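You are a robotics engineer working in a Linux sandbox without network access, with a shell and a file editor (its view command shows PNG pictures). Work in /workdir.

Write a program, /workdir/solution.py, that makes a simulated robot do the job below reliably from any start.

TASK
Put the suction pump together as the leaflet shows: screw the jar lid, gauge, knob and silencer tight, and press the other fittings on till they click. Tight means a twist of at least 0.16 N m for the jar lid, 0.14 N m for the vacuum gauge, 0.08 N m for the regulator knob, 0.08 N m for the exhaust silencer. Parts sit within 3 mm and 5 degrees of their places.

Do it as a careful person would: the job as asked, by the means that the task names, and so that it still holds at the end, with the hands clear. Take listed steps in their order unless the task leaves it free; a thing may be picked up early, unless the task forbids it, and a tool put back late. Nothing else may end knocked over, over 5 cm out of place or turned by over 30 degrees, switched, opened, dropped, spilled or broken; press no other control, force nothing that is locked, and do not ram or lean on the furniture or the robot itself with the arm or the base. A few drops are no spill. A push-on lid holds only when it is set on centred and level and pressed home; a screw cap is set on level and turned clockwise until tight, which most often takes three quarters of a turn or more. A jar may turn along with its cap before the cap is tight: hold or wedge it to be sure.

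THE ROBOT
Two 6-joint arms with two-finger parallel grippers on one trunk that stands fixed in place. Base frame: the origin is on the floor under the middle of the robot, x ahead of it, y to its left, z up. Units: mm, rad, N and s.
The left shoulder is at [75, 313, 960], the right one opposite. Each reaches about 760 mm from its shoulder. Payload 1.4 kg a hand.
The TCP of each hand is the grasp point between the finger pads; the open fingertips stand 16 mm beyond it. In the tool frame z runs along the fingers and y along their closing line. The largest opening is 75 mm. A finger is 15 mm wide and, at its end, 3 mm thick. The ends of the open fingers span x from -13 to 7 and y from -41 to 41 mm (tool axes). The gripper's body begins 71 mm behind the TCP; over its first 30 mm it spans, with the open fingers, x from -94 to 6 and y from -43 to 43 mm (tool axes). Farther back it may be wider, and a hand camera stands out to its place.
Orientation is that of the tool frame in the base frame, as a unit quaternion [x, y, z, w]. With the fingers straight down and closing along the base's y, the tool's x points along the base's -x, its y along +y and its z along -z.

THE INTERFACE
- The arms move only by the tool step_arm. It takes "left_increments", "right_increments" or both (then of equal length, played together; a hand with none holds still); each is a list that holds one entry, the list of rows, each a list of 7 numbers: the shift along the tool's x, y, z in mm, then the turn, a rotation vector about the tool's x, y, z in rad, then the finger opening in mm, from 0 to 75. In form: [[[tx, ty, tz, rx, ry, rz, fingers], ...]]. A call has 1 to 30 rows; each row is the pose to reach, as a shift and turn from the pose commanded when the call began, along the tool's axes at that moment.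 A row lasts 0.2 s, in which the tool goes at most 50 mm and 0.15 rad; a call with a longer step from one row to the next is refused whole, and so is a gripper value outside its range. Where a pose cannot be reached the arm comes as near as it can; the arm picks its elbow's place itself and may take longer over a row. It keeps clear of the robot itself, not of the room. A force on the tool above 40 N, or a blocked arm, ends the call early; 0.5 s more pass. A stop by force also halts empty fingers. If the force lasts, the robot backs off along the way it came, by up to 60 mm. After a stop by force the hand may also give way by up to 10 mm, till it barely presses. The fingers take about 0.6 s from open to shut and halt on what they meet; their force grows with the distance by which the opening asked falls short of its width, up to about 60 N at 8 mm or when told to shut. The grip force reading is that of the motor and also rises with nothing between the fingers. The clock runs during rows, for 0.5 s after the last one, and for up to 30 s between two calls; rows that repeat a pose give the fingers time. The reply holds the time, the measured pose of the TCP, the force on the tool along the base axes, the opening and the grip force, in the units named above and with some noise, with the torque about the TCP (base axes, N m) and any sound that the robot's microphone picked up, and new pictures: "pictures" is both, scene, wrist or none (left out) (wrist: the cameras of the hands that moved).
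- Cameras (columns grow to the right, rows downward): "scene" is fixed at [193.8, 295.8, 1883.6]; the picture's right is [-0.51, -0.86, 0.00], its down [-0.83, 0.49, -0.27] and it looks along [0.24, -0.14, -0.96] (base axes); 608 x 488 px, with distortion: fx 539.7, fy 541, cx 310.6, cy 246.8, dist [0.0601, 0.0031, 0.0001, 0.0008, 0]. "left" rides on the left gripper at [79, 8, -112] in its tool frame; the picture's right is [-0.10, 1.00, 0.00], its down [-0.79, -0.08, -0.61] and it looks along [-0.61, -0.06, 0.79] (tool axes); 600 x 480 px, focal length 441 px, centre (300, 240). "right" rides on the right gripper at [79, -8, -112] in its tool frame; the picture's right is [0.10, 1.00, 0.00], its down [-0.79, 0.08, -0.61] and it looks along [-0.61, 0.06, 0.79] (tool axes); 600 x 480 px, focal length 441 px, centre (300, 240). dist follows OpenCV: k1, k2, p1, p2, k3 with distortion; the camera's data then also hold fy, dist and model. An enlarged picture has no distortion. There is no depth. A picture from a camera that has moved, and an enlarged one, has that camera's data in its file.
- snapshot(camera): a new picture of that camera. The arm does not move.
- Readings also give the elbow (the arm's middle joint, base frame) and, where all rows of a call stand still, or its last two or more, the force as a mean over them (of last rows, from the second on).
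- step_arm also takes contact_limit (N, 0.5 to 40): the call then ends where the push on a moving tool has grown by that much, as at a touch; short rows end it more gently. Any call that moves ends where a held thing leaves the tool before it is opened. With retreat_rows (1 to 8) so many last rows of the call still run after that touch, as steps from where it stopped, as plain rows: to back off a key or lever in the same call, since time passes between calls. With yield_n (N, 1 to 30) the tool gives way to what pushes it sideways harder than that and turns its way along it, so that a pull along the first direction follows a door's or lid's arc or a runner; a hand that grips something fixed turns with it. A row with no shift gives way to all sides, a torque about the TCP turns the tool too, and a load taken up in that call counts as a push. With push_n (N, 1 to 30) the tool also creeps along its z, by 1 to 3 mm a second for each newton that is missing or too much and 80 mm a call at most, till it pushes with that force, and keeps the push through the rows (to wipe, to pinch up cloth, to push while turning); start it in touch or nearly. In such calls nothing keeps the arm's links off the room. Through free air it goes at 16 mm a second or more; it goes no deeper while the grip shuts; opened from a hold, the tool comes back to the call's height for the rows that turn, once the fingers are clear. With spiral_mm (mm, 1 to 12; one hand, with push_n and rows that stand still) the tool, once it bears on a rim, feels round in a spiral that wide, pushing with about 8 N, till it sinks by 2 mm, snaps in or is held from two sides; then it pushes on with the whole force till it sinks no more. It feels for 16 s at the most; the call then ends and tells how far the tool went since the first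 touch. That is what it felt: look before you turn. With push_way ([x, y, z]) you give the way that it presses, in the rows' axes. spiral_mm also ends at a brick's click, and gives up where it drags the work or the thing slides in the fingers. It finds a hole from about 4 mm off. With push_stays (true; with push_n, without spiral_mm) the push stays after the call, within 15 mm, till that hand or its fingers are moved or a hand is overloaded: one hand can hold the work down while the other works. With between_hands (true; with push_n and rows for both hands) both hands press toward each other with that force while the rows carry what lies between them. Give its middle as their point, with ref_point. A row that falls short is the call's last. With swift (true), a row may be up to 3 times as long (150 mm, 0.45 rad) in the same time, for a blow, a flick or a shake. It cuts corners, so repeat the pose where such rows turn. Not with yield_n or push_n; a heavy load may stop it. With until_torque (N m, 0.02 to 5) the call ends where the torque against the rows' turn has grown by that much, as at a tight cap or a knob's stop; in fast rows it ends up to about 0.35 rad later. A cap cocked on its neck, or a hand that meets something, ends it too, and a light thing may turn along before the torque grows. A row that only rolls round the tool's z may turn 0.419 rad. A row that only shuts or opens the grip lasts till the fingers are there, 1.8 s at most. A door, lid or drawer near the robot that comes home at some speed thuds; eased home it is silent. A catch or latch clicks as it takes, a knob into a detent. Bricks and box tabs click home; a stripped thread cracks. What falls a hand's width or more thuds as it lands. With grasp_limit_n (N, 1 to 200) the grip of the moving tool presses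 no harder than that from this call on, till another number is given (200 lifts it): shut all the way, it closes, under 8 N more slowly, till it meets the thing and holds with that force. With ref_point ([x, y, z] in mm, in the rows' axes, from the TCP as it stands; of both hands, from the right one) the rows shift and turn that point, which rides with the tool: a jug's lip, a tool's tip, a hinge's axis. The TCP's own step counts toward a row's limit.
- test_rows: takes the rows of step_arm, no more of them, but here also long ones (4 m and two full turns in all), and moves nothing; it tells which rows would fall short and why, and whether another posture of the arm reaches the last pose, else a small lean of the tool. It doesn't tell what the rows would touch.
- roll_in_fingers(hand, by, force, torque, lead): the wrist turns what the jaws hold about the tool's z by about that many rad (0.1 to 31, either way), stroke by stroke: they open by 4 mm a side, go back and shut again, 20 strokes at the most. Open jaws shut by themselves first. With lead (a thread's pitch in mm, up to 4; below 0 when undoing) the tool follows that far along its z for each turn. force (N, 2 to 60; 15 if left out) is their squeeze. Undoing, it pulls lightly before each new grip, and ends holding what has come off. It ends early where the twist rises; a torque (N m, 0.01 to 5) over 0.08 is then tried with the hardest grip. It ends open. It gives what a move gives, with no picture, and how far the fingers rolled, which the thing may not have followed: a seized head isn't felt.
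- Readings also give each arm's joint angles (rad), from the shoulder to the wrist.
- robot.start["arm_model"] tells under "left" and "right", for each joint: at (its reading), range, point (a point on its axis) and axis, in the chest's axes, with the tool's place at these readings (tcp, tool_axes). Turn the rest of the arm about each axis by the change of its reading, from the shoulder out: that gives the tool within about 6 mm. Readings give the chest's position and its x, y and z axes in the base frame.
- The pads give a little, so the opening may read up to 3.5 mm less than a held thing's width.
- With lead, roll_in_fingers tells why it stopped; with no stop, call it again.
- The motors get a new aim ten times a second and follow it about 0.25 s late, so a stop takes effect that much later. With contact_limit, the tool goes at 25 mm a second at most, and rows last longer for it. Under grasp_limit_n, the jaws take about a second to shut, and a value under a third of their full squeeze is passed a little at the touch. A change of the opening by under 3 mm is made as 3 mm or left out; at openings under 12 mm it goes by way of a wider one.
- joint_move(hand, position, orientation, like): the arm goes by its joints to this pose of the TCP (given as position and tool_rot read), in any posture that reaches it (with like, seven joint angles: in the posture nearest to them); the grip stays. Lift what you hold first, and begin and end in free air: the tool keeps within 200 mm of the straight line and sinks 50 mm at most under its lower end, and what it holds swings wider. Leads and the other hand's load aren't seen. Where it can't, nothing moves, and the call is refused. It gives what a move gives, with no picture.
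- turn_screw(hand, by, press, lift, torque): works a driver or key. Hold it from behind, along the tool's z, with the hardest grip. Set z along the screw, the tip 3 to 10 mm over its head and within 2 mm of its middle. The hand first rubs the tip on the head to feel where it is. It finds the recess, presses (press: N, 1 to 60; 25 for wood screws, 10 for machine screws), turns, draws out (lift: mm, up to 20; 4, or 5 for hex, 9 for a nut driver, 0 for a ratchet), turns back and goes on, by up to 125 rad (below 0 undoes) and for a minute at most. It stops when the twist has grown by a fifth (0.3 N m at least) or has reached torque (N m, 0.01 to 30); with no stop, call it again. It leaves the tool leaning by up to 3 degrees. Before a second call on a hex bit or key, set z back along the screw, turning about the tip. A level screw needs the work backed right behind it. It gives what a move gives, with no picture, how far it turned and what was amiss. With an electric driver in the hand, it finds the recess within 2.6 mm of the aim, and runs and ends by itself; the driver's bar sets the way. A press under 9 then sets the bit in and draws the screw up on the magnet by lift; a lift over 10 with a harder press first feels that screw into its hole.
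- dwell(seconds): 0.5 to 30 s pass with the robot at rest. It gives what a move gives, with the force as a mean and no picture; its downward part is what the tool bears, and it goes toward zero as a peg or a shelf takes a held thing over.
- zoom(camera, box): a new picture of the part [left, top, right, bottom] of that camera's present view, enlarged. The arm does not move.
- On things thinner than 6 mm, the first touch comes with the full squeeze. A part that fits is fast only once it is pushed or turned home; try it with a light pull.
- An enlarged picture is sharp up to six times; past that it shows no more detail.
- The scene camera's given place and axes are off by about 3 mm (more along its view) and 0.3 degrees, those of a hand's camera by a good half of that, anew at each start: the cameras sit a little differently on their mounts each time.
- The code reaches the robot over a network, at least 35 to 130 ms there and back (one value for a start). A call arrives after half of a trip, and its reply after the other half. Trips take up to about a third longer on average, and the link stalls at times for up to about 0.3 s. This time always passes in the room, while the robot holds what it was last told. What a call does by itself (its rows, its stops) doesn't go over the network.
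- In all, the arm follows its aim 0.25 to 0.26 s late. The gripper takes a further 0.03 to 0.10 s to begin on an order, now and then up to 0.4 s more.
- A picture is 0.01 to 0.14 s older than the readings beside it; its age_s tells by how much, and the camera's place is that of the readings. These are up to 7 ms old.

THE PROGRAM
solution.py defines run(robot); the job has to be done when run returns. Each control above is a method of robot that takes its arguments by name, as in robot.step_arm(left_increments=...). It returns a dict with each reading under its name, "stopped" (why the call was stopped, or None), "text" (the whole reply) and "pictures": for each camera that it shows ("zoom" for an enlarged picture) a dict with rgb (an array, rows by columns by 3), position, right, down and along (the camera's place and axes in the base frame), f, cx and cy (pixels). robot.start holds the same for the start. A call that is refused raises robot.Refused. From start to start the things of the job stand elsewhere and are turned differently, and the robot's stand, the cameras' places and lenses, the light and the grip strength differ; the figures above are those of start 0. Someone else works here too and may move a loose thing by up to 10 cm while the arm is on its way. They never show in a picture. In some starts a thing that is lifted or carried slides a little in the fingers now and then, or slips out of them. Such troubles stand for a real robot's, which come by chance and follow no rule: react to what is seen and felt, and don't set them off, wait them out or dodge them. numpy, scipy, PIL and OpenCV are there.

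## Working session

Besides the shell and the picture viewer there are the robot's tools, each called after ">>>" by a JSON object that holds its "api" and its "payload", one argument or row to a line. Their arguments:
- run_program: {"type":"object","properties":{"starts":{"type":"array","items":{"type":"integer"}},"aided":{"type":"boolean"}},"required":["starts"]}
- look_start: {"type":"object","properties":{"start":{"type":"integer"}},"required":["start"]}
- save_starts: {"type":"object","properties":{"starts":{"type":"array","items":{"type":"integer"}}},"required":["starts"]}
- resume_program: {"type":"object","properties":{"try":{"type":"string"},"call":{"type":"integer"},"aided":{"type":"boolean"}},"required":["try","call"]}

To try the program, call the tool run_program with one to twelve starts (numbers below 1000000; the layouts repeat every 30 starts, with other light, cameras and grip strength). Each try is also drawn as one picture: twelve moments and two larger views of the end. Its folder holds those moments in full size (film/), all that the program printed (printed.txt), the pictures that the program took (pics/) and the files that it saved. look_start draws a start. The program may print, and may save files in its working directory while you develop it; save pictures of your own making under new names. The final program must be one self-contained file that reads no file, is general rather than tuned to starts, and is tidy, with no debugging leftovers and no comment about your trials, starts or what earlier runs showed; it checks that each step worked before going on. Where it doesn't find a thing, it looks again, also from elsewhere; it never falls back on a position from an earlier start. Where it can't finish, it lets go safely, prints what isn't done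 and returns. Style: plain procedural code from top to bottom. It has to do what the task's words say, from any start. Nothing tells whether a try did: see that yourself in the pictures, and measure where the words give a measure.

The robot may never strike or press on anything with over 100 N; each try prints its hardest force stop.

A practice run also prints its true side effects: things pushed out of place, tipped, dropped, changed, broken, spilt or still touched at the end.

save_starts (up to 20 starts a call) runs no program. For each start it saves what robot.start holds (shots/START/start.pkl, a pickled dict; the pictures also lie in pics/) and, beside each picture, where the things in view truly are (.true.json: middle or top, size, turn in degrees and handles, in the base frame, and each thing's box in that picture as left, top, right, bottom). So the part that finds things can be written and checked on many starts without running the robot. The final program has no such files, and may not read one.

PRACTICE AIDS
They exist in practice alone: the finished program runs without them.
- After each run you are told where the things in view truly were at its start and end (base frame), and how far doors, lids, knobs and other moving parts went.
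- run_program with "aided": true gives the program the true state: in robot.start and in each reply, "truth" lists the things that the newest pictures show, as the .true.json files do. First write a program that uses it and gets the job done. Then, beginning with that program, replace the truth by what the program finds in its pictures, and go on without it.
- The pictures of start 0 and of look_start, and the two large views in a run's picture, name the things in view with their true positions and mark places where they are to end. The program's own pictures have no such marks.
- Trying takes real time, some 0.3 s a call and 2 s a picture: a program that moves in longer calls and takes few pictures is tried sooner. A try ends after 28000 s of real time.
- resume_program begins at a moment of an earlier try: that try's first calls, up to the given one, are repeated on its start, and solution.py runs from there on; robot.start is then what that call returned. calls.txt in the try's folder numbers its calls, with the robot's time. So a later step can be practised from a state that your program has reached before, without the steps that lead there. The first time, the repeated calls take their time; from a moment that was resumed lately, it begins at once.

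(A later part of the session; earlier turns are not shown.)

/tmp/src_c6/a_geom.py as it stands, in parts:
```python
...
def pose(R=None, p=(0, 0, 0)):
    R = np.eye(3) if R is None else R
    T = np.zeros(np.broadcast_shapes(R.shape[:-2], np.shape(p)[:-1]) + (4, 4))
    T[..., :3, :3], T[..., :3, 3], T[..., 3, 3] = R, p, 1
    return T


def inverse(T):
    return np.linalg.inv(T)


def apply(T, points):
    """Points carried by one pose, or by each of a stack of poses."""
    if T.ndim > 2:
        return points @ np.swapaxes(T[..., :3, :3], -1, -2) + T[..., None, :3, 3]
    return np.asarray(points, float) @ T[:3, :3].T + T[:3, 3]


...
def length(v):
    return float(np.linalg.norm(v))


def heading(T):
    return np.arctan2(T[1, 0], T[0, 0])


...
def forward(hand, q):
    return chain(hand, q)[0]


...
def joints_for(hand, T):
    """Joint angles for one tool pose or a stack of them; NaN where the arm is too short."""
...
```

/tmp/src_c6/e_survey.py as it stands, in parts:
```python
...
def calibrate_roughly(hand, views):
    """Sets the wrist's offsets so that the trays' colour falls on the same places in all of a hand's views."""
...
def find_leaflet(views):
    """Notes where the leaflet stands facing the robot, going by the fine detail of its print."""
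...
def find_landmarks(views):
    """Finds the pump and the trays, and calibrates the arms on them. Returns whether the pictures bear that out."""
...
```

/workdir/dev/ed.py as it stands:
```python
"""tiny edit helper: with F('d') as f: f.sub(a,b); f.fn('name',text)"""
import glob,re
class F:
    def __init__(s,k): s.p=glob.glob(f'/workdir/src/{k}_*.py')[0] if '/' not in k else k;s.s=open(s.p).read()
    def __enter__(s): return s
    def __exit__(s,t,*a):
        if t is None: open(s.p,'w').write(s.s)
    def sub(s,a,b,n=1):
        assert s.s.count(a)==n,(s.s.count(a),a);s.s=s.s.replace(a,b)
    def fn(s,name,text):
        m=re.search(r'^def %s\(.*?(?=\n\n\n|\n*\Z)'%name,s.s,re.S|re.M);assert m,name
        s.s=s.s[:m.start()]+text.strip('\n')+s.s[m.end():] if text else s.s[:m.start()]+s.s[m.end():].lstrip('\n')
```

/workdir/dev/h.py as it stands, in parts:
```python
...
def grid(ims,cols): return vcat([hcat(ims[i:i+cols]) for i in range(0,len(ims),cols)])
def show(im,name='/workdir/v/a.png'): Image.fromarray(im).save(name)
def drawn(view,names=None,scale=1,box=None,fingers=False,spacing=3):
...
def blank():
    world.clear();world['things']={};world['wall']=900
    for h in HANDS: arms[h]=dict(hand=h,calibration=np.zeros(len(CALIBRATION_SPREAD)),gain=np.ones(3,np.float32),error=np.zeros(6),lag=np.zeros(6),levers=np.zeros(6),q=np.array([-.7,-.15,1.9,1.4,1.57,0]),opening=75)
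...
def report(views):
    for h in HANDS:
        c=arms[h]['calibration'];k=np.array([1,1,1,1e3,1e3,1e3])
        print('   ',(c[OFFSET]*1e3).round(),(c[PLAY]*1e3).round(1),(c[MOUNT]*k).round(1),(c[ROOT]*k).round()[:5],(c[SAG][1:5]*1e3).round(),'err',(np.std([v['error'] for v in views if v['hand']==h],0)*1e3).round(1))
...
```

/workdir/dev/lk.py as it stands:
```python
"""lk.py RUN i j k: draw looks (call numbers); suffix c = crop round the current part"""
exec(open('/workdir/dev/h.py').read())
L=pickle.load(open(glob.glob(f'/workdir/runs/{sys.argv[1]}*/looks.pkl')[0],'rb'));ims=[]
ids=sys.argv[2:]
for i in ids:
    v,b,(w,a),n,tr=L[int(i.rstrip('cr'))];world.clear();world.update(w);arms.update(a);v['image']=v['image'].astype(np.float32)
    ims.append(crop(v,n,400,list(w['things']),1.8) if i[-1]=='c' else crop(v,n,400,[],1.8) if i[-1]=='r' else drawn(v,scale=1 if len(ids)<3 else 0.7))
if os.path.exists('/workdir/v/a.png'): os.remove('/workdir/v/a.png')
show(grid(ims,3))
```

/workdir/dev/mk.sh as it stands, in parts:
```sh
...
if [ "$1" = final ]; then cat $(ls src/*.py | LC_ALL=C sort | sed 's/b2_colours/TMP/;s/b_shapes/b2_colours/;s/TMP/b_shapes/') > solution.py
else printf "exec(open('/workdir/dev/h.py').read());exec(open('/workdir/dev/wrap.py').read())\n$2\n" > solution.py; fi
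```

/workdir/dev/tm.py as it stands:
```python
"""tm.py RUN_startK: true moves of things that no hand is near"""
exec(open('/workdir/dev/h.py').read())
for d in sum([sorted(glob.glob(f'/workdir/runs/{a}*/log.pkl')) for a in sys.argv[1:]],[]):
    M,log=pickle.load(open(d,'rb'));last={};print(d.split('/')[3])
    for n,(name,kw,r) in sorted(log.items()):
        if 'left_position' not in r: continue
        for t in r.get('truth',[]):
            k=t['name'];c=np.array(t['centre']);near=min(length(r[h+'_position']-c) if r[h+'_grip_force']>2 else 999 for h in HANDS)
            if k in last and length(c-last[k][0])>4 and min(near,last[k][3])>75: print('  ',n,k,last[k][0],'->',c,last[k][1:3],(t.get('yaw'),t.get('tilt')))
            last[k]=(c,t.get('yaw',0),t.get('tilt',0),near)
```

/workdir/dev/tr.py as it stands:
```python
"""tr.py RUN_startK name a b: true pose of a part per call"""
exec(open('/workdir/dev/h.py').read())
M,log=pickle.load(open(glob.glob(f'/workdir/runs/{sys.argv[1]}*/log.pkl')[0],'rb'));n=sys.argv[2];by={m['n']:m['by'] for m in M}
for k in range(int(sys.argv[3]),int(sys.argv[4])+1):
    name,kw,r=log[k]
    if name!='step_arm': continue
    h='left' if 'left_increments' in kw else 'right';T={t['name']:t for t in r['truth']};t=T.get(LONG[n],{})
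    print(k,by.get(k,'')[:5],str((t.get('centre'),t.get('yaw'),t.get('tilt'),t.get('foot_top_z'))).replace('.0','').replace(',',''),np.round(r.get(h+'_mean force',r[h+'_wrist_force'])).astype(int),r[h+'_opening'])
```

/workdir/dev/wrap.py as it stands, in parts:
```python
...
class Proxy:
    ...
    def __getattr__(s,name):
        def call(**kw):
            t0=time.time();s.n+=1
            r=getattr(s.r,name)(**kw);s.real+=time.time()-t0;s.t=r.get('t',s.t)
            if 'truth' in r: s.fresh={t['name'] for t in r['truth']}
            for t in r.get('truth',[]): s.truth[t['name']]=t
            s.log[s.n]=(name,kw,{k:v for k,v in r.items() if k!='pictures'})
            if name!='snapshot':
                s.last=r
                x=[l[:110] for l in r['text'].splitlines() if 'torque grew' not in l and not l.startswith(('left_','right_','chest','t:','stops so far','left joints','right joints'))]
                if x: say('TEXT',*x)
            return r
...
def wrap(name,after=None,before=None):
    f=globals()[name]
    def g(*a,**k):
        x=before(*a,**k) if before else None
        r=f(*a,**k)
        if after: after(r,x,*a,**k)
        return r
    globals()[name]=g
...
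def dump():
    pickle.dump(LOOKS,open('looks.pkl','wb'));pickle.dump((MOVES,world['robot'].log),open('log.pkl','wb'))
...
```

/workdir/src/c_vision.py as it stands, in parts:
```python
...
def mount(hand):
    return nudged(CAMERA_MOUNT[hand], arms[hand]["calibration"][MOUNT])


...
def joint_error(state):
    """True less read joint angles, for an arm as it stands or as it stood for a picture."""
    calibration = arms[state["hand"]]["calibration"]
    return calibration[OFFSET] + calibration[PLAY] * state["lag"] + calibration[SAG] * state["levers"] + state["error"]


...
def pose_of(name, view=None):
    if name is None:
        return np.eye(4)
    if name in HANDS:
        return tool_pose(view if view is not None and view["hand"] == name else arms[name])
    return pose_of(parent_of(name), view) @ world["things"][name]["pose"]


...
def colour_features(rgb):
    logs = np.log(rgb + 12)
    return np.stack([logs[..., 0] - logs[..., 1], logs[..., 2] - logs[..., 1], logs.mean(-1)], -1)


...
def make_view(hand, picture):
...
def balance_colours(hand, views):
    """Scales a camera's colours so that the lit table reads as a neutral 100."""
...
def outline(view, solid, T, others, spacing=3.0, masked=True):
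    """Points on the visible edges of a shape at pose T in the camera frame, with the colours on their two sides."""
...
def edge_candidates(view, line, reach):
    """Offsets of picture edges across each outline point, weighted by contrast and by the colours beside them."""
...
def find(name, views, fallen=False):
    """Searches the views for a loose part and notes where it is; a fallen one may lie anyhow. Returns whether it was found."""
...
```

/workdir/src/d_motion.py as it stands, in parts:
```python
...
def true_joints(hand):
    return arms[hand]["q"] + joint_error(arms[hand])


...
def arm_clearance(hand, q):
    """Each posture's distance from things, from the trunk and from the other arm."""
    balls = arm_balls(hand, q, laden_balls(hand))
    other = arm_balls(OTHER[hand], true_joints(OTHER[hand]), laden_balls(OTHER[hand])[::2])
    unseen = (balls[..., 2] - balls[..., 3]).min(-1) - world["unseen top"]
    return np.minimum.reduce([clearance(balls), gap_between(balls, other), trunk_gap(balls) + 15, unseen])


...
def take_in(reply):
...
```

```bash
cd /workdir; sed -n '/#206 ==/,/#334/p' runs/033_start34/o.txt | cut -c1-130 | grep -v trim
```

```text
 434 #206 == silencer None
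 434 #206 grasp right 0 90 17 None
 445 #209 look r pump 0.00/0 d[1 0 0] tilt 90/90 e2
 453 #215 took 23.6 0.37/190 d[-6  1  0] tilt 90/90
 455 #216 == silencer right
 467 #218 look r pump 0.38/149 held 0.57/44 d[-1  6  4] tilt 1/1 e3
 470 #220 look r pump 0.63/83 held 0.00/0 d[1 7 7] tilt 1/1 e2
 477 #225 lead_in False [ 2.2  1.4 16.3] F [-1. -1.  4.]
 479 #227 look r pump 0.64/47 held 0.00/0 d[1 5 5] tilt 1/1 e1
 484 #230 lead_in False [ 2.9  1.3 16.6] F [-4. -1.  3.]
 486 #232 look r pump 0.66/87 held 0.00/0 d[1 5 5] tilt 0/1 e1
 488 #233 lead_in False [ 4.6 -0.9 16.6] F [-5.  0.  4.]
 490 #235 look r pump 0.65/49 held 0.00/0 d[1 5 5] tilt 0/1 e1
 496 #238 lead_in False [1.2 4.3 7.5] F [ 0. -1.  2.]
 498 #240 look r pump 0.69/18 held 0.00/0 d[2 6 7] tilt 0/0 e2
 507 #245 lead_in False [2.8 3.9 8.7] F [-2.  2.  1.]
silencer: it doesn't go in
 510 #246 == silencer right
silencer: the right arm didn't get where it was sent
 522 #247 == silencer right
silencer: the pump has moved
 532 #249 == silencer right
 547 #257 == silencer right
silencer: the pump has moved
 557 #259 == silencer right
 573 #267 == silencer right
 585 #269 look r pump 0.00/0 held 0.73/134 d[-173   -8    3] tilt 89/91 e0
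 591 #273 TEXT right hand out of reach, approached as far as the arm can: row 3 (row 3: the arm would meet the robot's body; 
 592 #274 == silencer None
 592 #274 grasp right 0 75 17 None
 595 #276 look r pump 0.00/0 d[-173   -7   -1] tilt 90/90 e0
 604 #282 TEXT the right forearm leant on something, up to 5 N
 604 #282 took 23.6 0.61/180 d[-171   -6    0] tilt 90/90
 605 #283 TEXT the right forearm leant on something, up to 5 N
 605 #283 == silencer right
silencer: the pump has moved
 616 #285 == silencer right
 630 #293 == silencer right
 646 #295 look r pump 0.02/10 held 0.48/164 d[-172   61    2] tilt 89/89 e0
 654 #299 == silencer None
 654 #299 grasp left 0 63 17 None
 667 #302 look l pump 0.00/0 d[-173   61    0] tilt 90/90 e0
silencer: it doesn't show where it was
x: ABORTED
 667 #302 == knob None
 667 #302 grasp right 0 48 20 None
 680 #305 look r pump 0.00/0 d[ 1 -5 -1] tilt 0/0 e7
knob: it doesn't show where it was
 680 #305 == knob MISSING
 695 #313 found True 4 d[-1  0  1] tilt 0/0 [333.0, -392.0, 758.0] 0
 695 #313 == knob None
 695 #313 grasp right 0 48 20 None
 709 #315 look r pump 0.00/0 d[ 1 -3  1] tilt 0/0 e3
knob: it has shifted
 709 #315 == knob None
 709 #315 grasp right 0 48 20 None
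 712 #317 look r pump 0.00/0 d[  5 -19   2] tilt 0/0 e4
 721 #323 took 24.8 0.25/155 d[  3 -20   2] tilt 0/0
 723 #324 == knob right
knob: the pump has moved
 729 #326 == knob right
 744 #334 == knob right
```

```bash
cd /workdir; python dev/tm.py 033_start34 | cut -c1-200 | head; python dev/tr.py 033_start34 silencer 209 220 | cut -c1-100;  python dev/tr.py 033_start34 pump 243 248 | cut -c1-100; python dev/lk.py 033_start34 209 218 220 305 315 317
```

```text
033_start34
   247 pump unit [524.  -1. 799.] -> [324.  30. 799.] (-12.0, 0) (45.0, 0)
   247 collection jar [438.  18. 810.] -> [262. -32. 810.] (-102.0, 0) (-45.0, 0)
   247 float ball [437.  17. 835.] -> [262. -33. 835.] (-148.0, 39) (-95.0, 41)
   247 jar gasket [438.  17. 864.] -> [262. -32. 864.] (-159.0, 0) (-101.0, 0)
   247 jar lid [438.  18. 870.] -> [262. -32. 870.] (18.0, 0) (75.0, 0)
   248 pump unit [324.  30. 799.] -> [397. 138. 799.] (45.0, 0) (-10.0, 0)
   248 collection jar [262. -32. 810.] -> [311. 154. 810.] (-45.0, 0) (-100.0, 0)
   248 float ball [262. -33. 835.] -> [312. 154. 835.] (-95.0, 41) (-131.0, 49)
   248 jar gasket [262. -32. 864.] -> [311. 155. 864.] (-101.0, 0) (-151.0, 0)
210 glide ([414 -408 757] 84 90 [740 773]) [0 4 6] 34.7
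211 trim ([414 -408 757] 84 90 [740 773]) [-3  2  6] 34.7
212 trim ([414 -408 757] 84 90 [740 773]) [-3  3  7] 34.7
213 trim ([414 -408 757] 84 90 [740 773]) [-2  3  9] 34.7
214 trim ([414 -408 757] 84 90 [740 773]) [-2  3  9] 34.7
215 set_g ([414 -403 756] 84 90 [739 774]) [-2  3  9] 23.6
216 glide ([411 -403 794] 84 91 [776 812]) [ 1  0 -1] 23.6
217 trave ([634 -8 890] -133 1 [870 910]) [-4 -1  2] 23.6
219 glide ([635 -6 877] -134 1 [857 897]) [-3 -1  2] 23.6
243 trim ([524 -1 799] -12 0 [740 859]) [ 5  4 -3] 23.9
244 trim ([524 -1 799] -12 0 [740 859]) [ 9  7 -3] 23.9
245 glide ([524 -1 799] -12 0 [740 859]) [-2  2  1] 23.9
246 glide ([524 -1 799] -12 0 [740 859]) [  7   4 -10] 24.2
247 trave ([324 30 799] 45 0 [740 859]) [ 4  9 17] 29.4
248 trave ([397 138 799] -10 0 [740 859]) [-5 -1  2] 23.6
```

View /workdir/v/a.png

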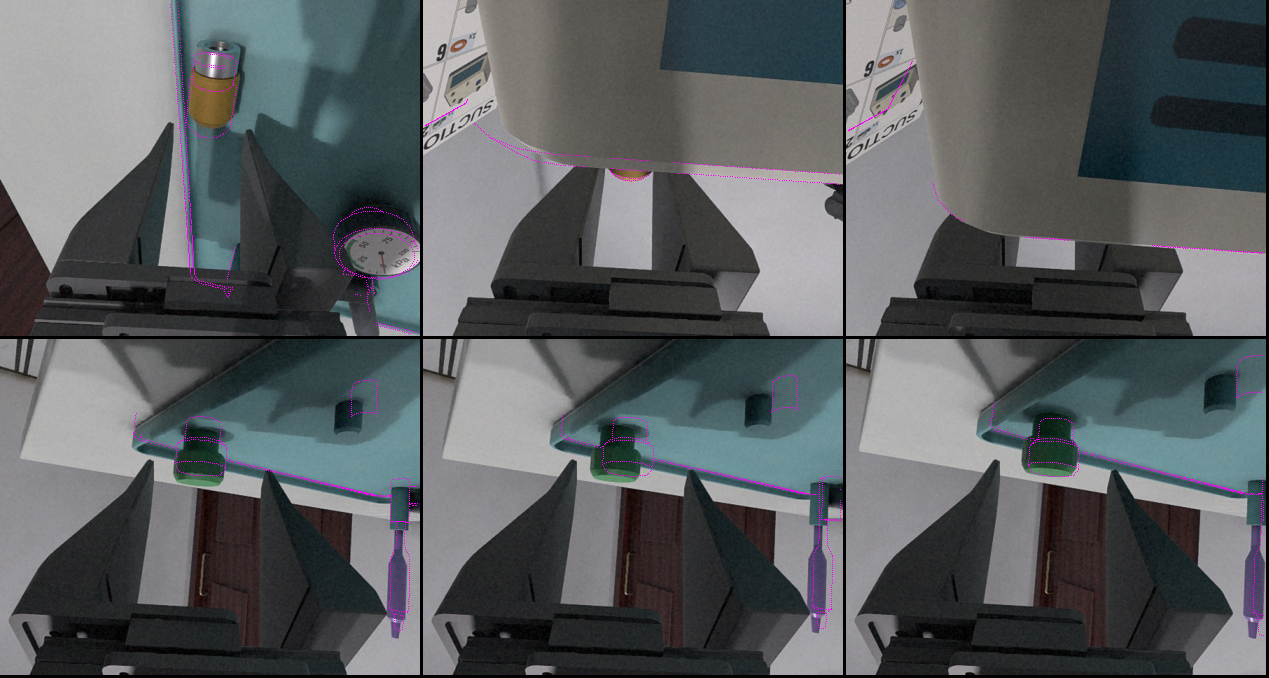

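```bash
cd /workdir; cat > /tmp/t.py <<'E'
exec(open('/workdir/dev/h.py').read())
M,log=pickle.load(open('/workdir/runs/033_start34/log.pkl','rb'))
(w,a),_,tr=pickle.load(open(f'/workdir/runs/033_start34/cp_246.pkl','rb'));world.update(w);arms.update(a);h='right'
for hh in HANDS:
    c=arms[hh]['calibration'];k=np.array([1,1,1,1e3,1e3,1e3]);print((c[OFFSET]*1e3).round(),(c[PLAY]*1e3).round(1),(c[MOUNT]*k).round(1),(c[ROOT]*k).round()[:5],(c[SAG][1:5]*1e3).round())
rows=np.array(log[247][1]['right_increments'][0]);T=forward(h,arms[h]['command'])@pose(Rotation.from_rotvec(rows[:,3:6]).as_matrix(),rows[:,:3]);q=joints_for(h,T)
print(arms[h]['q'],arm_clearance(h,true_joints(h)))
for k in range(0,len(q),2): print(k,q[k],T[k,:3,3].round(),arm_clearance(h,q[k]+joint_error(arms[h])).round())
print(log[247][2]['right_joint angles'],log[247][2]['right_position'],log[247][2]['t']-log[246][2]['t'])
for n in (206,246,249,302,305,313,315):
    (w,a),_,tr=pickle.load(open(f'/workdir/runs/033_start34/cp_{n}.pkl','rb'));world.update(w);print(n,[(pose_of(l)[:2,3].round(1),np.degrees(heading(pose_of(l))).round(1)) for l in LANDMARKS])
E
python /tmp/t.py | sed 's/np.float64//g;s/array//g'
```

```text
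[ -5.  27. -13.  87.   5.  -5.] [-4.1 -2.6 -0.6  1.8 -2.7 -0.9] [-1.1  0.9 -0.6 -4.4  2.6  1.9] [  2.  -1.  -3.   1. -22.] [ 2.  1. 10.  3.]
[-5. 25. 20. 32.  0. -5.] [-0.2 -1.  -0.1  0.5 -4.1 -1.2] [ 6.9  0.   6.5  7.8  2.  -9.6] [ -2.   0.  14.   2. -19.] [ 2.  2. 21. 21.]
[ 0.25  1.06  1.35 -0.76  0.54 -0.07] 3.4227301233163416
0 [ 0.27  0.98  1.33 -0.69  0.61 -0.06] [632.  -3. 931.] 10.0
2 [ 0.3   0.83  1.32 -0.54  0.73 -0.05] [ 632.    7. 1007.] 60.0
4 [ 0.39  0.72  1.3  -0.3   0.86 -0.14] [ 610.   37. 1032.] 60.0
6 [ 0.53  0.69  1.25  0.01  0.99 -0.25] [ 558.   88. 1010.] 60.0
8 [ 0.67  0.65  1.21  0.3   1.13 -0.35] [492. 119. 993.] 60.0
10 [ 0.81  0.61  1.18  0.58  1.26 -0.45] [424. 130. 983.] 60.0
12 [ 0.9   0.6   1.21  0.74  1.36 -0.53] [374. 121. 955.] 60.0
14 [ 0.92  0.67  1.27  0.74  1.4  -0.56] [366. 107. 900.] 46.0
16 [ 0.95  0.72  1.38  0.78  1.49 -0.63] [341.  69. 843.] 39.0
18 [ 0.98  0.77  1.49  0.83  1.58 -0.69] [314.  25. 799.] 35.0
20 [ 0.99  0.78  1.52  0.83  1.59 -0.7 ] [305.  14. 788.] 25.0
22 [ 0.99  0.78  1.52  0.83  1.59 -0.7 ] [305.  15. 789.] 25.0
[0.99, 0.661, 0.0, 1.415, 0.494, 1.539, -0.705] [368.7, 127.9, 881.0] 12.299999999999955
206 [(([511.3,  -1.5]), (-12.1)), (([479.7, 340. ]), (-99.4)), (([ 443.1, -304.5]), (-89.9))]
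246 [(([506.9,   0.6]), (-12.9)), (([479.7, 340. ]), (-99.4)), (([ 439. , -303.5]), (-90.3))]
249 [(([505.4,  -0.6]), (-13.4)), (([479.7, 340. ]), (-99.4)), (([ 439. , -303.5]), (-90.3))]
302 [(([583.3,  92. ]), (-12.5)), (([485.2, 345.9]), (-98.8)), (([ 439.9, -300.3]), (-90.1))]
305 [(([583.3,  92. ]), (-12.5)), (([485.2, 345.9]), (-98.8)), (([ 440.6, -301.9]), (-91.5))]
313 [(([583.3,  92. ]), (-12.5)), (([485.2, 345.9]), (-98.8)), (([ 442.3, -299.6]), (-89.9))]
315 [(([583.3,  92. ]), (-12.5)), (([485.2, 345.9]), (-98.8)), (([ 441. , -297.4]), (-90.1))]
```

```bash
cd /workdir; ls runs/033_start34/pics | head -8; cat runs/033_start34/pics/$(ls runs/033_start34/pics | grep json | sed -n 5p) | head -c 600; echo; ls data; cat dev/sv.py; ls runs | tr '\n' ' ' | cut -c1-900; df -h /workdir | tail -1
```

```text
000_left.json
000_left.png
000_right.json
000_right.png
000_scene.json
000_scene.png
008_left.json
008_left.png
{"position": [289.7, 495.7, 1160.6], "right": [0.8136, 0.4836, 0.3227], "down": [0.3423, -0.8471, 0.4066], "along": [0.47, -0.2203, -0.8547], "f": 441.0, "cx": 300.0, "cy": 240.0, "age_s": 0.039}
exec(open('/workdir/dev/h.py').read())
for st in map(int,sys.argv[1:]):
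    truth,views=loadraw(st);t0=time.time()
    for h in HANDS: calibrate_roughly(h,[v for v in views if v['hand']==h])
    assert find_landmarks(views);find_leaflet(views)
    found=[n for n in SEARCH_ORDER if find(n,views)]
    fit(views,{**dict.fromkeys(LANDMARKS,STANDING),**dict.fromkeys(found,RESTING)},(3,1.6,1,1),True)
    found+=[n for n in SEARCH_ORDER if n not in found and find(n,views)]
    E=np.array([np.r_[versus(truth,n)] for n in found])
    print(st,round(time.time()-t0),len(found),[round(np.degrees(heading(pose_of(n)))) for n in TRAYS],pose_of(TRAYS[0])[1,3].round(),E.mean(0)[:3].round(1),E.std(0)[:3].round(1),[(n,e.round().tolist()) for n,e in zip(found,E) if length(e[:3])>3 or abs(e[3])>2.5 or abs(e[4])>5])
    savecal(st,views,'sv')
001_start0 003_start12 004_start0 004_start10 004_start19 004_start4 005_start0 005_start10 005_start19 006_start4 007_start4 008_start4 009_start1 009_start11 009_start13 009_start15 009_start18 009_start2 009_start3 009_start4 009_start5 009_start7 009_start8 009_start9 010_start0 010_start2 011_start0 011_start10 011_start2 011_start6 012_start0 012_start2 014_start0 014_start9 015_start1 015_start11 015_start13 015_start2 015_start3 015_start4 015_start7 015_start8 016_start2 017_start2 018_start2 019_start2 020_start2 021_start2 022_start2 023_start2 024_start2 025_start2 026_start7 026_start8 027_start7 028_start7 028_start8 029_start7 029_start8 030_start0 030_start3 031_start0 032_start0 033_start34 033_start41 dry0_ dry11_ dry13_ dry1_ dry2_ dry3_ dry4_ dry7_ dry8_ dry9_ 
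/dev/vda        252G  5.6G   76G   7% /ls: cannot access 'data': No such file or directory
```

```bash
cd /workdir; cat >> dev/h.py <<'E'
def loadrun(run,count=36,first=0):
    """views of a run's snapshots, rebuilt from its log and pics"""
    d=glob.glob(f'/workdir/runs/{run}*')[0];M,log=pickle.load(open(d+'/log.pkl','rb'));blank();views=[];truth={}
    world.update({'unseen top':900,'random':np.random.default_rng(0),'heard':'','fitted':[]})
    for n,(name,kw,r) in log.items():
        for t in r.get('truth',[]): truth[t['name']]=t
        if name!='snapshot': take_in(r)
        elif n>=first:
            h=kw['camera'];views.append(make_view(h,dict(f=441.,cx=300.,cy=240.,**{}) | {k:v for k,v in __import__('json').load(open(f'{d}/pics/{n:03d}_{h}.json')).items()} | {'rgb':np.array(Image.open(f'{d}/pics/{n:03d}_{h}.png'))[...,:3]}));views[-1]['n']=n
            if len(views)==count: break
    for h in HANDS: balance_colours(h,[v for v in views if v['hand']==h]);arms[h].update(q=PARKED.copy(),grip=75)
    return truth,views
E
cat > /tmp/t.py <<'E'
exec(open('/workdir/dev/h.py').read())
truth,allv=loadrun('033_start34');views=allv[:28]
for h in HANDS: calibrate_roughly(h,[v for v in views if v['hand']==h])
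report(views)
_f=fit
def fit(v,s,b=MEDIUM,calibrate=False,**k):
    r=_f(v,s,b,calibrate,**k)
    if calibrate: print({n:round(float(x[0]),2) for n,x in r.items()});report(v)
    return r
assert find_landmarks(views);find_leaflet(views)
found=[n for n in SEARCH_ORDER if find(n,views)]
fit(allv, {**dict.fromkeys(LANDMARKS, STANDING), **dict.fromkeys(found, RESTING)}, (6, 3, 1.6, 1, 1), calibrate=True)
pickle.dump((world,arms,[v['error'] for v in allv]),open('/tmp/s34.pkl','wb'))
show(grid([drawn(v,scale=0.8,fingers=True) for v in allv[32:36]+allv[16:18]],3))
E
time python /tmp/t.py
```

```text
Traceback (most recent call last):
  File "/tmp/t.py", line 2, in <module>
    truth,allv=loadrun('033_start34');views=allv[:28]
               ~~~~~~~^^^^^^^^^^^^^^^
  File "<string>", line 101, in loadrun
FileNotFoundError: [Errno 2] No such file or directory: '/workdir/runs/033_start34/pics/006_left.json'

real	0m1.066s
user	0m1.135s
sys	0m0.116s
```

View /workdir/v/a.png

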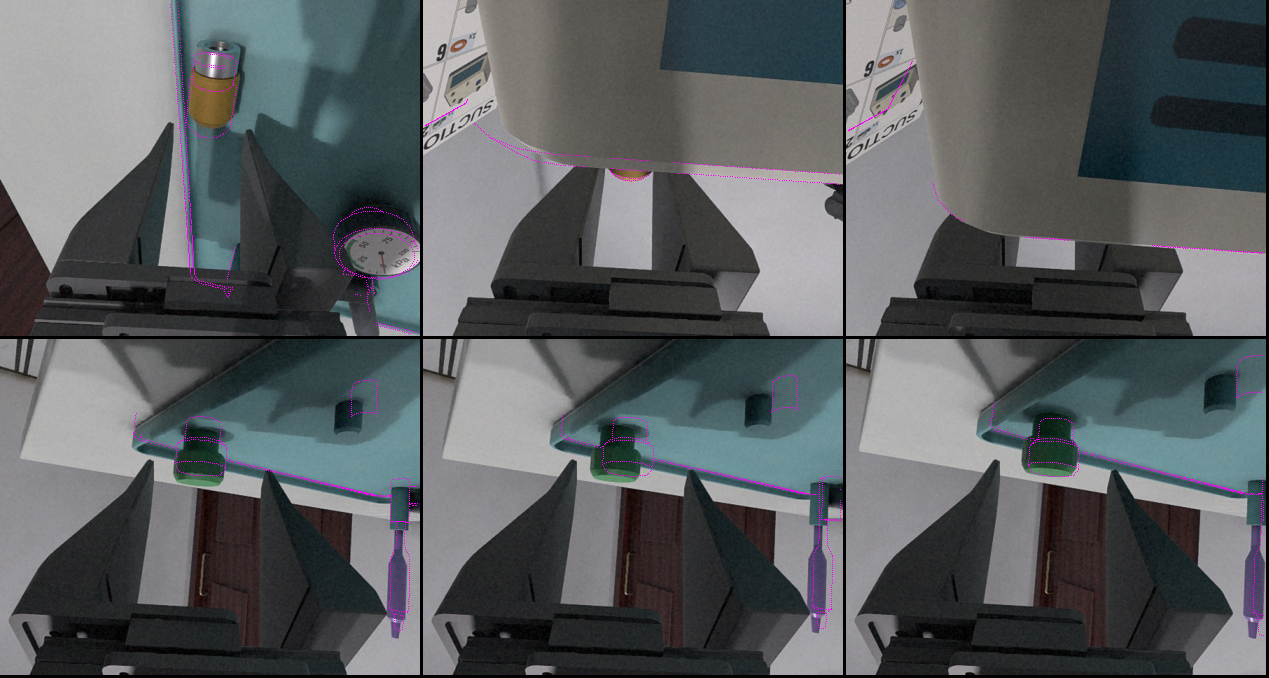

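```bash
cd /workdir; ls runs/033_start34/pics | grep png | tr '\n' ' ' | sed 's/.png//g;s/_left/l/g;s/_right/r/g'; echo; ls runs/033_start41/pics | grep -c png;  head -12 runs/033_start34/calls.txt | cut -c1-60; ls runs/033_start34 | grep -v cp_
```

```text
000l 000r 000_scene 008l 010l 012l 015l 017l 020l 022l 025l 027l 030l 032l 035l 037l 040l 044r 046r 048r 051r 053r 056r 058r 061r 063r 066r 068r 071r 073r 076r 080l 082l 084l 087l 091r 093r 095r 098r 102l 111l 113l 128l 130l 140l 142l 153l 156l 161l 163l 170l 172l 182l 185l 192l 195l 201l 203l 216l 240l 243r 253r 255r 263r 268r 271r 276r 287r 289r 291r 293r 295r 297r 300r 302r 304r 306r 308r 316r 325r 327r 329r 332r 334r 336r 344l 347r 349r 351r 353r 356r 358r 360r 369r 372r 374r 376r 378r 380r 382r 384r 387r 389r 391r 393r 395r 397r 399r 403r 405r 407r 409r 411r 413r 
88
1 0.8 s joint_move
2 1.7 s joint_move
3 4.4 s step_arm
4 7.3 s step_arm
5 12.6 s step_arm
6 12.7 s snapshot
7 15.0 s step_arm
8 15.2 s snapshot
9 17.1 s step_arm
10 17.5 s snapshot
11 20.0 s step_arm
12 20.2 s snapshot
calls.txt
film
film.png
find_313.pkl
log.pkl
looks.pkl
o.txt
pics
printed.txt
solution.py
```

```bash
cd /workdir; cat > /tmp/e.py <<'E'
exec(open('/workdir/dev/ed.py').read())
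with F('/workdir/dev/h.py') as f:
    f.fn('loadrun','''
def loadrun(run,last=80,first=0):
    """views of a run's snapshots, rebuilt from its log (and pics in older runs)"""
    import json
    d=glob.glob(f'/workdir/runs/{run}*')[0];M,log=pickle.load(open(d+'/log.pkl','rb'));blank();views=[];truth={}
    world.update({'unseen top':900,'random':np.random.default_rng(0),'heard':'','fitted':[]})
    js={f:json.load(open(f)) for f in sorted(glob.glob(d+'/pics/*t.json'))}
    for n,(name,kw,r) in log.items():
        if n>last: break
        for t in r.get('truth',[]): truth[t['name']]=t
        if name!='snapshot': take_in(r)
        elif n>=first:
            h=kw['camera'];p=(forward(h,arms[h]['q'])@CAMERA_MOUNT[h])[:3,3]
            if 'pictures' in r: pic=r['pictures'][h]
            else:
                f=min(js,key=lambda f:length(js[f]['position']-p))
                if length(js[f]['position']-p)>8: continue
                pic={**js[f],'rgb':np.array(Image.open(f[:-4]+'png'))[...,:3]}
            views.append(make_view(h,pic));views[-1]['n']=n
    for h in HANDS: balance_colours(h,[v for v in views if v['hand']==h]);arms[h].update(q=PARKED.copy(),grip=75)
    return truth,views
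''')
with F('/workdir/dev/wrap.py') as f:
    f.sub("s.log[s.n]=(name,kw,{k:v for k,v in r.items() if k!='pictures'})","s.log[s.n]=(name,kw,dict(r))")
E
python /tmp/e.py; sed -i "s/views=allv\[:28\]/views=[v for v in allv if v['n']<63]/;s/allv\[32:36\]+allv\[16:18\]/allv[-3:]+allv[14:17]/" /tmp/t.py; rm v/a.png; time python /tmp/t.py
```

```text
    [ 0.  0.  0. 87.  4. -7.] [0. 0. 0. 0. 0. 0.] [0. 0. 0. 0. 0. 0.] [0. 0. 0. 0. 0.] [0. 0. 0. 0.] err [0. 0. 0. 0. 0. 0.]
    [  0.   0.   0.  55.  -0. -15.] [0. 0. 0. 0. 0. 0.] [0. 0. 0. 0. 0. 0.] [0. 0. 0. 0. 0.] [0. 0. 0. 0.] err [0. 0. 0. 0. 0. 0.]
{'pump': 0.66}
    [ -2.  19. -12.  84.  12.  -7.] [-2.9 -1.2 -1.5  1.3 -2.9 -0.4] [-1.3  1.  -0.7 -3.8  4.   2.4] [  3.  -1.  -3.  -2. -11.] [ 1. -0.  3. -1.] err [1.  1.  1.1 2.1 1.4 1.6]
    [ -2.  31. -40.  79.   6. -13.] [ 3.  -1.6 -1.7 -1.1 -4.8  0.5] [ 7.7  0.2  7.5 -1.1  1.1  0.5] [ -2.   1.   4.  -2. -16.] [ 1. -0.  3.  6.] err [2.9 0.8 1.  2.5 3.5 3.1]
{'pump': 0.65, 'jar tray': 0.44, 'fittings tray': 0.4}
    [ -5.  27. -20.  94.  -2.  -9.] [-2.8 -1.  -2.5  1.2 -2.4 -1.2] [-1.4  1.2 -0.7 -3.8  4.8  3.6] [  4.  -1.  -5.   6. -27.] [ 3. -0.  5. -2.] err [1.7 2.5 1.8 3.5 2.6 2.8]
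    [ -5.  36. -61. 100.   3. -11.] [ 0.  -1.6 -1.1  0.5 -2.6 -1.9] [ 8.5  0.1  8.9  0.3 -7.1 -2.2] [ -4.   1.   2.  -6. -14.] [-2. -0.  5. 12.] err [4.3 2.1 1.6 4.8 5.2 3.4]
{'pump': 0.66, 'jar tray': 0.49, 'fittings tray': 0.48, 'ball': 0.8, 'gasket': 0.54, 'lid': 0.65, 'knob': 0.59, 'wand': 0.6, 'silencer': 0.49, 'elbow': 0.7, 'pipe': 0.51, 'jar': 0.48, 'holster': 0.58, 'cage': 0.65, 'gauge': 0.47, 'filter': 0.39, 'handle': 0.35}
    [ -5.  27. -13.  87.   5.  -5.] [-4.1 -2.6 -0.7  1.8 -2.7 -0.9] [-1.2  0.9 -0.7 -4.2  3.   1.3] [  2.  -1.  -3.   1. -22.] [2. 1. 9. 3.] err [1.8 1.6 2.1 4.3 2.5 1.9]
    [-4. 26. 21. 29.  0. -9.] [ 0.1 -1.   0.1  0.5 -4.1 -1.2] [ 7.3  0.5  7.   7.3  2.  -5.1] [ -2.   0.  16.   2. -19.] [ 2.  2. 22. 22.] err [5.7 2.9 3.1 5.6 7.7 6. ]
real	1m45.667s
user	1m45.121s
sys	0m1.056s
```

View /workdir/v/a.png

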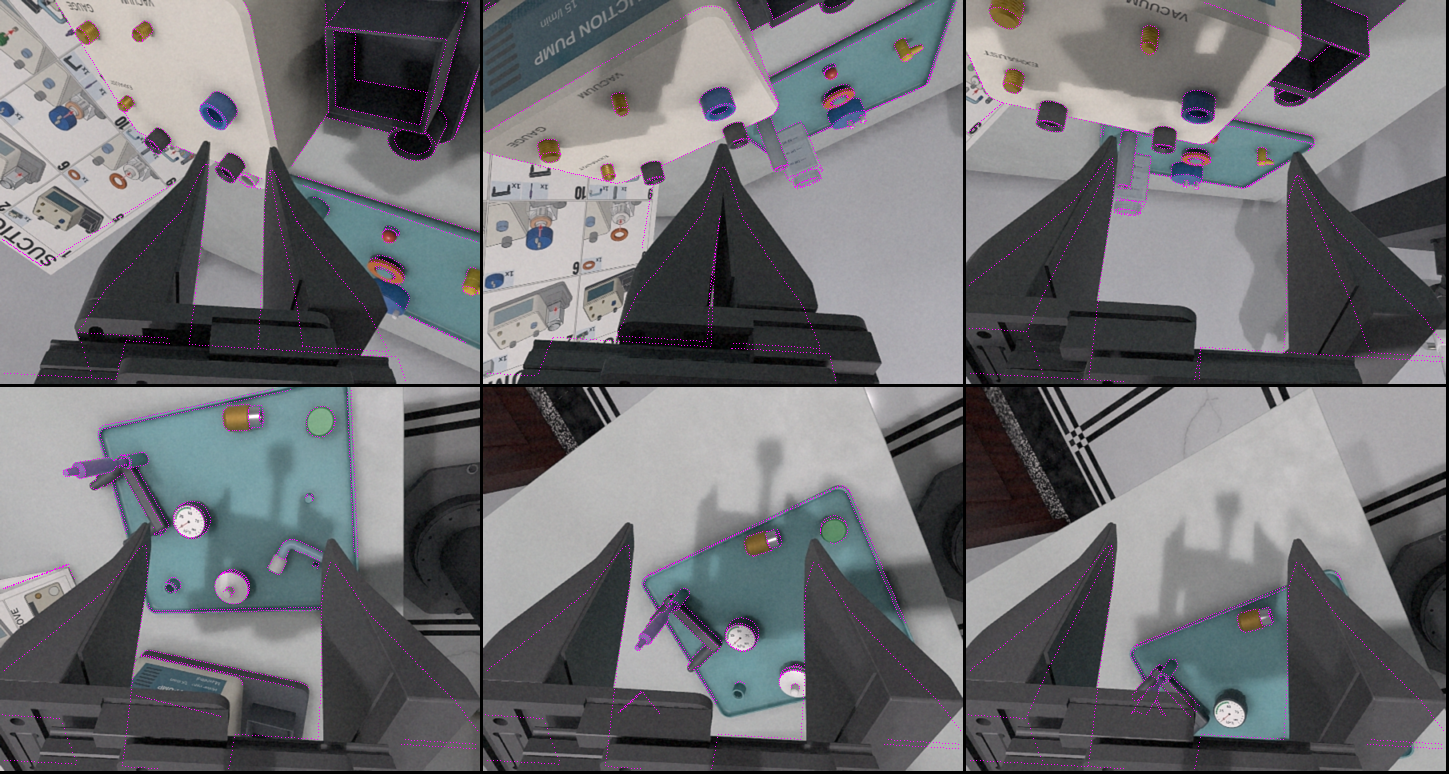

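```bash
cd /workdir; cat > /tmp/t2.py <<'E'
exec(open('/workdir/dev/h.py').read())
truth,allv=loadrun('033_start34');ims=[]
for v in (allv[15],allv[-1],allv[3]):
    ims.append(drawn(v,[],1.0,fingers=True)[100:400])
    line = outline(v, v["fingers"], inverse(mount(v["hand"])), [], 8, masked=False)
    tips = (apply(mount(v["hand"]), line["points"])[:, 2] > -30) & (line["outer"] != BLACK)
    line={k:x[tips] for k,x in line.items()};o,w=edge_candidates(v,line,40);k=w.argmax(1);print(len(k),[(int(o[i,k[i]]),round(float(w[i,k[i]]),1)) for i in range(0,len(k),3)])
    print(colour_features(v['image'][280:300,130:150].reshape(-1,3)).mean(0))
show(grid(ims,3))
E
python /tmp/t2.py
```

```text
87 [(1, 0.9), (-2, 1.0), (-8, 0.4), (-1, 0.7), (0, 0.2), (0, 0.9), (0, 1.0), (0, 0.7), (0, 0.5), (0, 0.4), (-34, 0.6), (-28, 0.6), (-1, 1.0), (-1, 0.9), (0, 0.9), (-11, 0.3), (-2, 0.3), (-37, 0.6), (-32, 0.3), (0, 0.8), (1, 0.2), (-23, 0.4), (-3, 0.3), (-11, 0.3), (2, 0.3), (2, 0.3), (3, 0.3), (3, 0.3), (-11, 0.3)]
[-0.09  0.02  3.41]
88 [(1, 0.3), (-2, 0.3), (-25, 0.3), (-1, 0.9), (0, 0.9), (0, 1.0), (0, 1.0), (0, 1.0), (0, 0.9), (1, 0.9), (1, 0.7), (0, 0.8), (-2, 1.0), (-1, 1.0), (-5, 0.4), (0, 0.3), (-4, 0.6), (19, 0.8), (-3, 1.0), (0, 1.0), (1, 1.0), (-5, 1.0), (-4, 1.0), (-2, 1.0), (1, 1.0), (2, 1.0), (3, 1.0), (2, 0.9), (2, 1.0), (3, 1.0)]
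[-0.02  0.02  3.51]
86 [(-10, 0.4), (-2, 0.3), (-9, 1.0), (-7, 0.3), (5, 0.3), (5, 0.3), (5, 0.3), (-4, 0.3), (-4, 0.3), (-3, 0.3), (-3, 0.3), (4, 0.3), (3, 0.5), (-1, 0.4), (-4, 0.3), (4, 0.5), (5, 1.0), (0, 1.0), (0, 1.0), (0, 1.0), (1, 0.9), (-1, 1.0), (-1, 0.9), (2, 0.8), (3, 0.4), (3, 0.6), (-34, 0.5), (3, 0.4), (3, 0.4)]
[-0.01  0.03  3.54]
```

View /workdir/v/a.png

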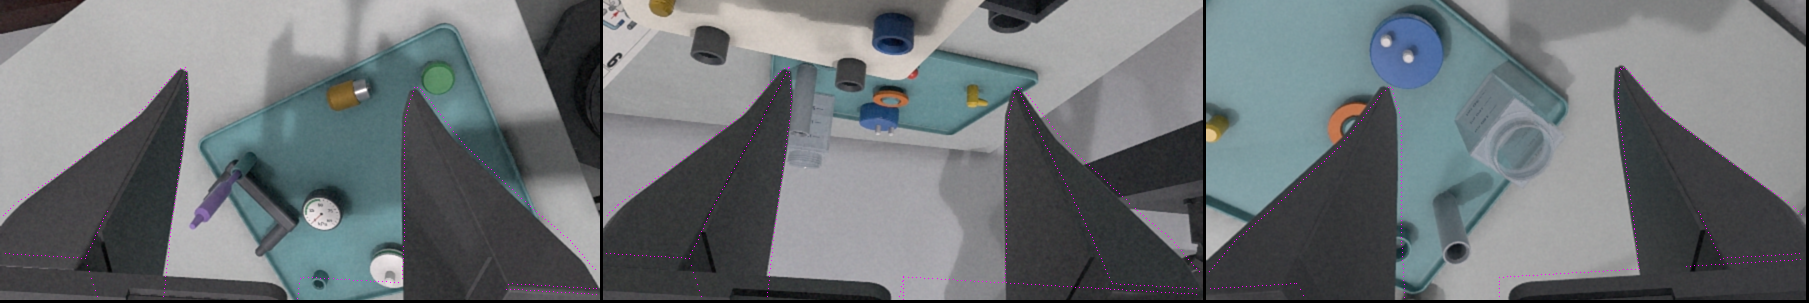

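```bash
cd /workdir; python dev/lk.py 033_start41 145r 151r 160r; for r in 033_start34 030_start0 030_start3 029_start7 029_start8; do n=$(grep -m1 '== gasket cage' runs/$r/o.txt | sed 's/.*#\([0-9]*\).*/\1/'); echo $r; python dev/tr.py $r gasket $((n-2)) $((n)) | cut -c1-100; python dev/tr.py $r cage $n $n | cut -c1-100; done
```

```text
033_start34
160 glide ([439 18 874] -156 0 [872 877]) [-1  1  0] 47.1
161 set_g ([439 17 864] -156 0 [862 867]) [0 0 1] 69.1
162 glide ([439 17 864] -156 0 [862 867]) [ 2 -1  0] 69.1
162 glide ([438 18 848] 149 0 [824 872]) [ 2 -1  0] 69.1
030_start0
288 glide ([478 109 873] -127 1 [870 876]) [1 0 2] 45.8
289 set_g ([477 110 864] -127 0 [862 867]) [0 0 2] 67.8
290 glide ([477 110 864] -127 0 [862 867]) [ 1  0 -1] 67.8
290 glide ([478 110 848] 75 0 [824 872]) [ 1  0 -1] 67.8
030_start3
207 glide ([534 229 870] -143 1 [867 873]) [4 0 2] 46.1
208 set_g ([535 229 864] -144 0 [862 867]) [ 4 -1  1] 68.0
209 glide ([535 229 864] -144 0 [862 867]) [1 0 0] 68.0
209 glide ([535 228 848] 61 0 [824 872]) [1 0 0] 68.0
029_start7
189 glide ([468 4 870] -109 1 [867 873]) [ 1 -1  1] 45.9
190 set_g ([469 4 864] -113 0 [862 867]) [ 2 -1  1] 68.1
191 glide ([469 4 864] -113 0 [862 867]) [ 0  0 -2] 68.1
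191 glide ([469 4 848] 139 0 [824 872]) [ 0  0 -2] 68.1
029_start8
157 glide ([332 98 870] -144 1 [867 873]) [0 0 2] 45.9
158 set_g ([332 99 864] -144 0 [862 867]) [0 0 1] 67.7
159 glide ([332 99 864] -144 0 [862 867]) [ 0  0 -3] 67.7
159 glide ([332 99 848] 21 0 [824 872]) [ 0  0 -3] 67.7
```

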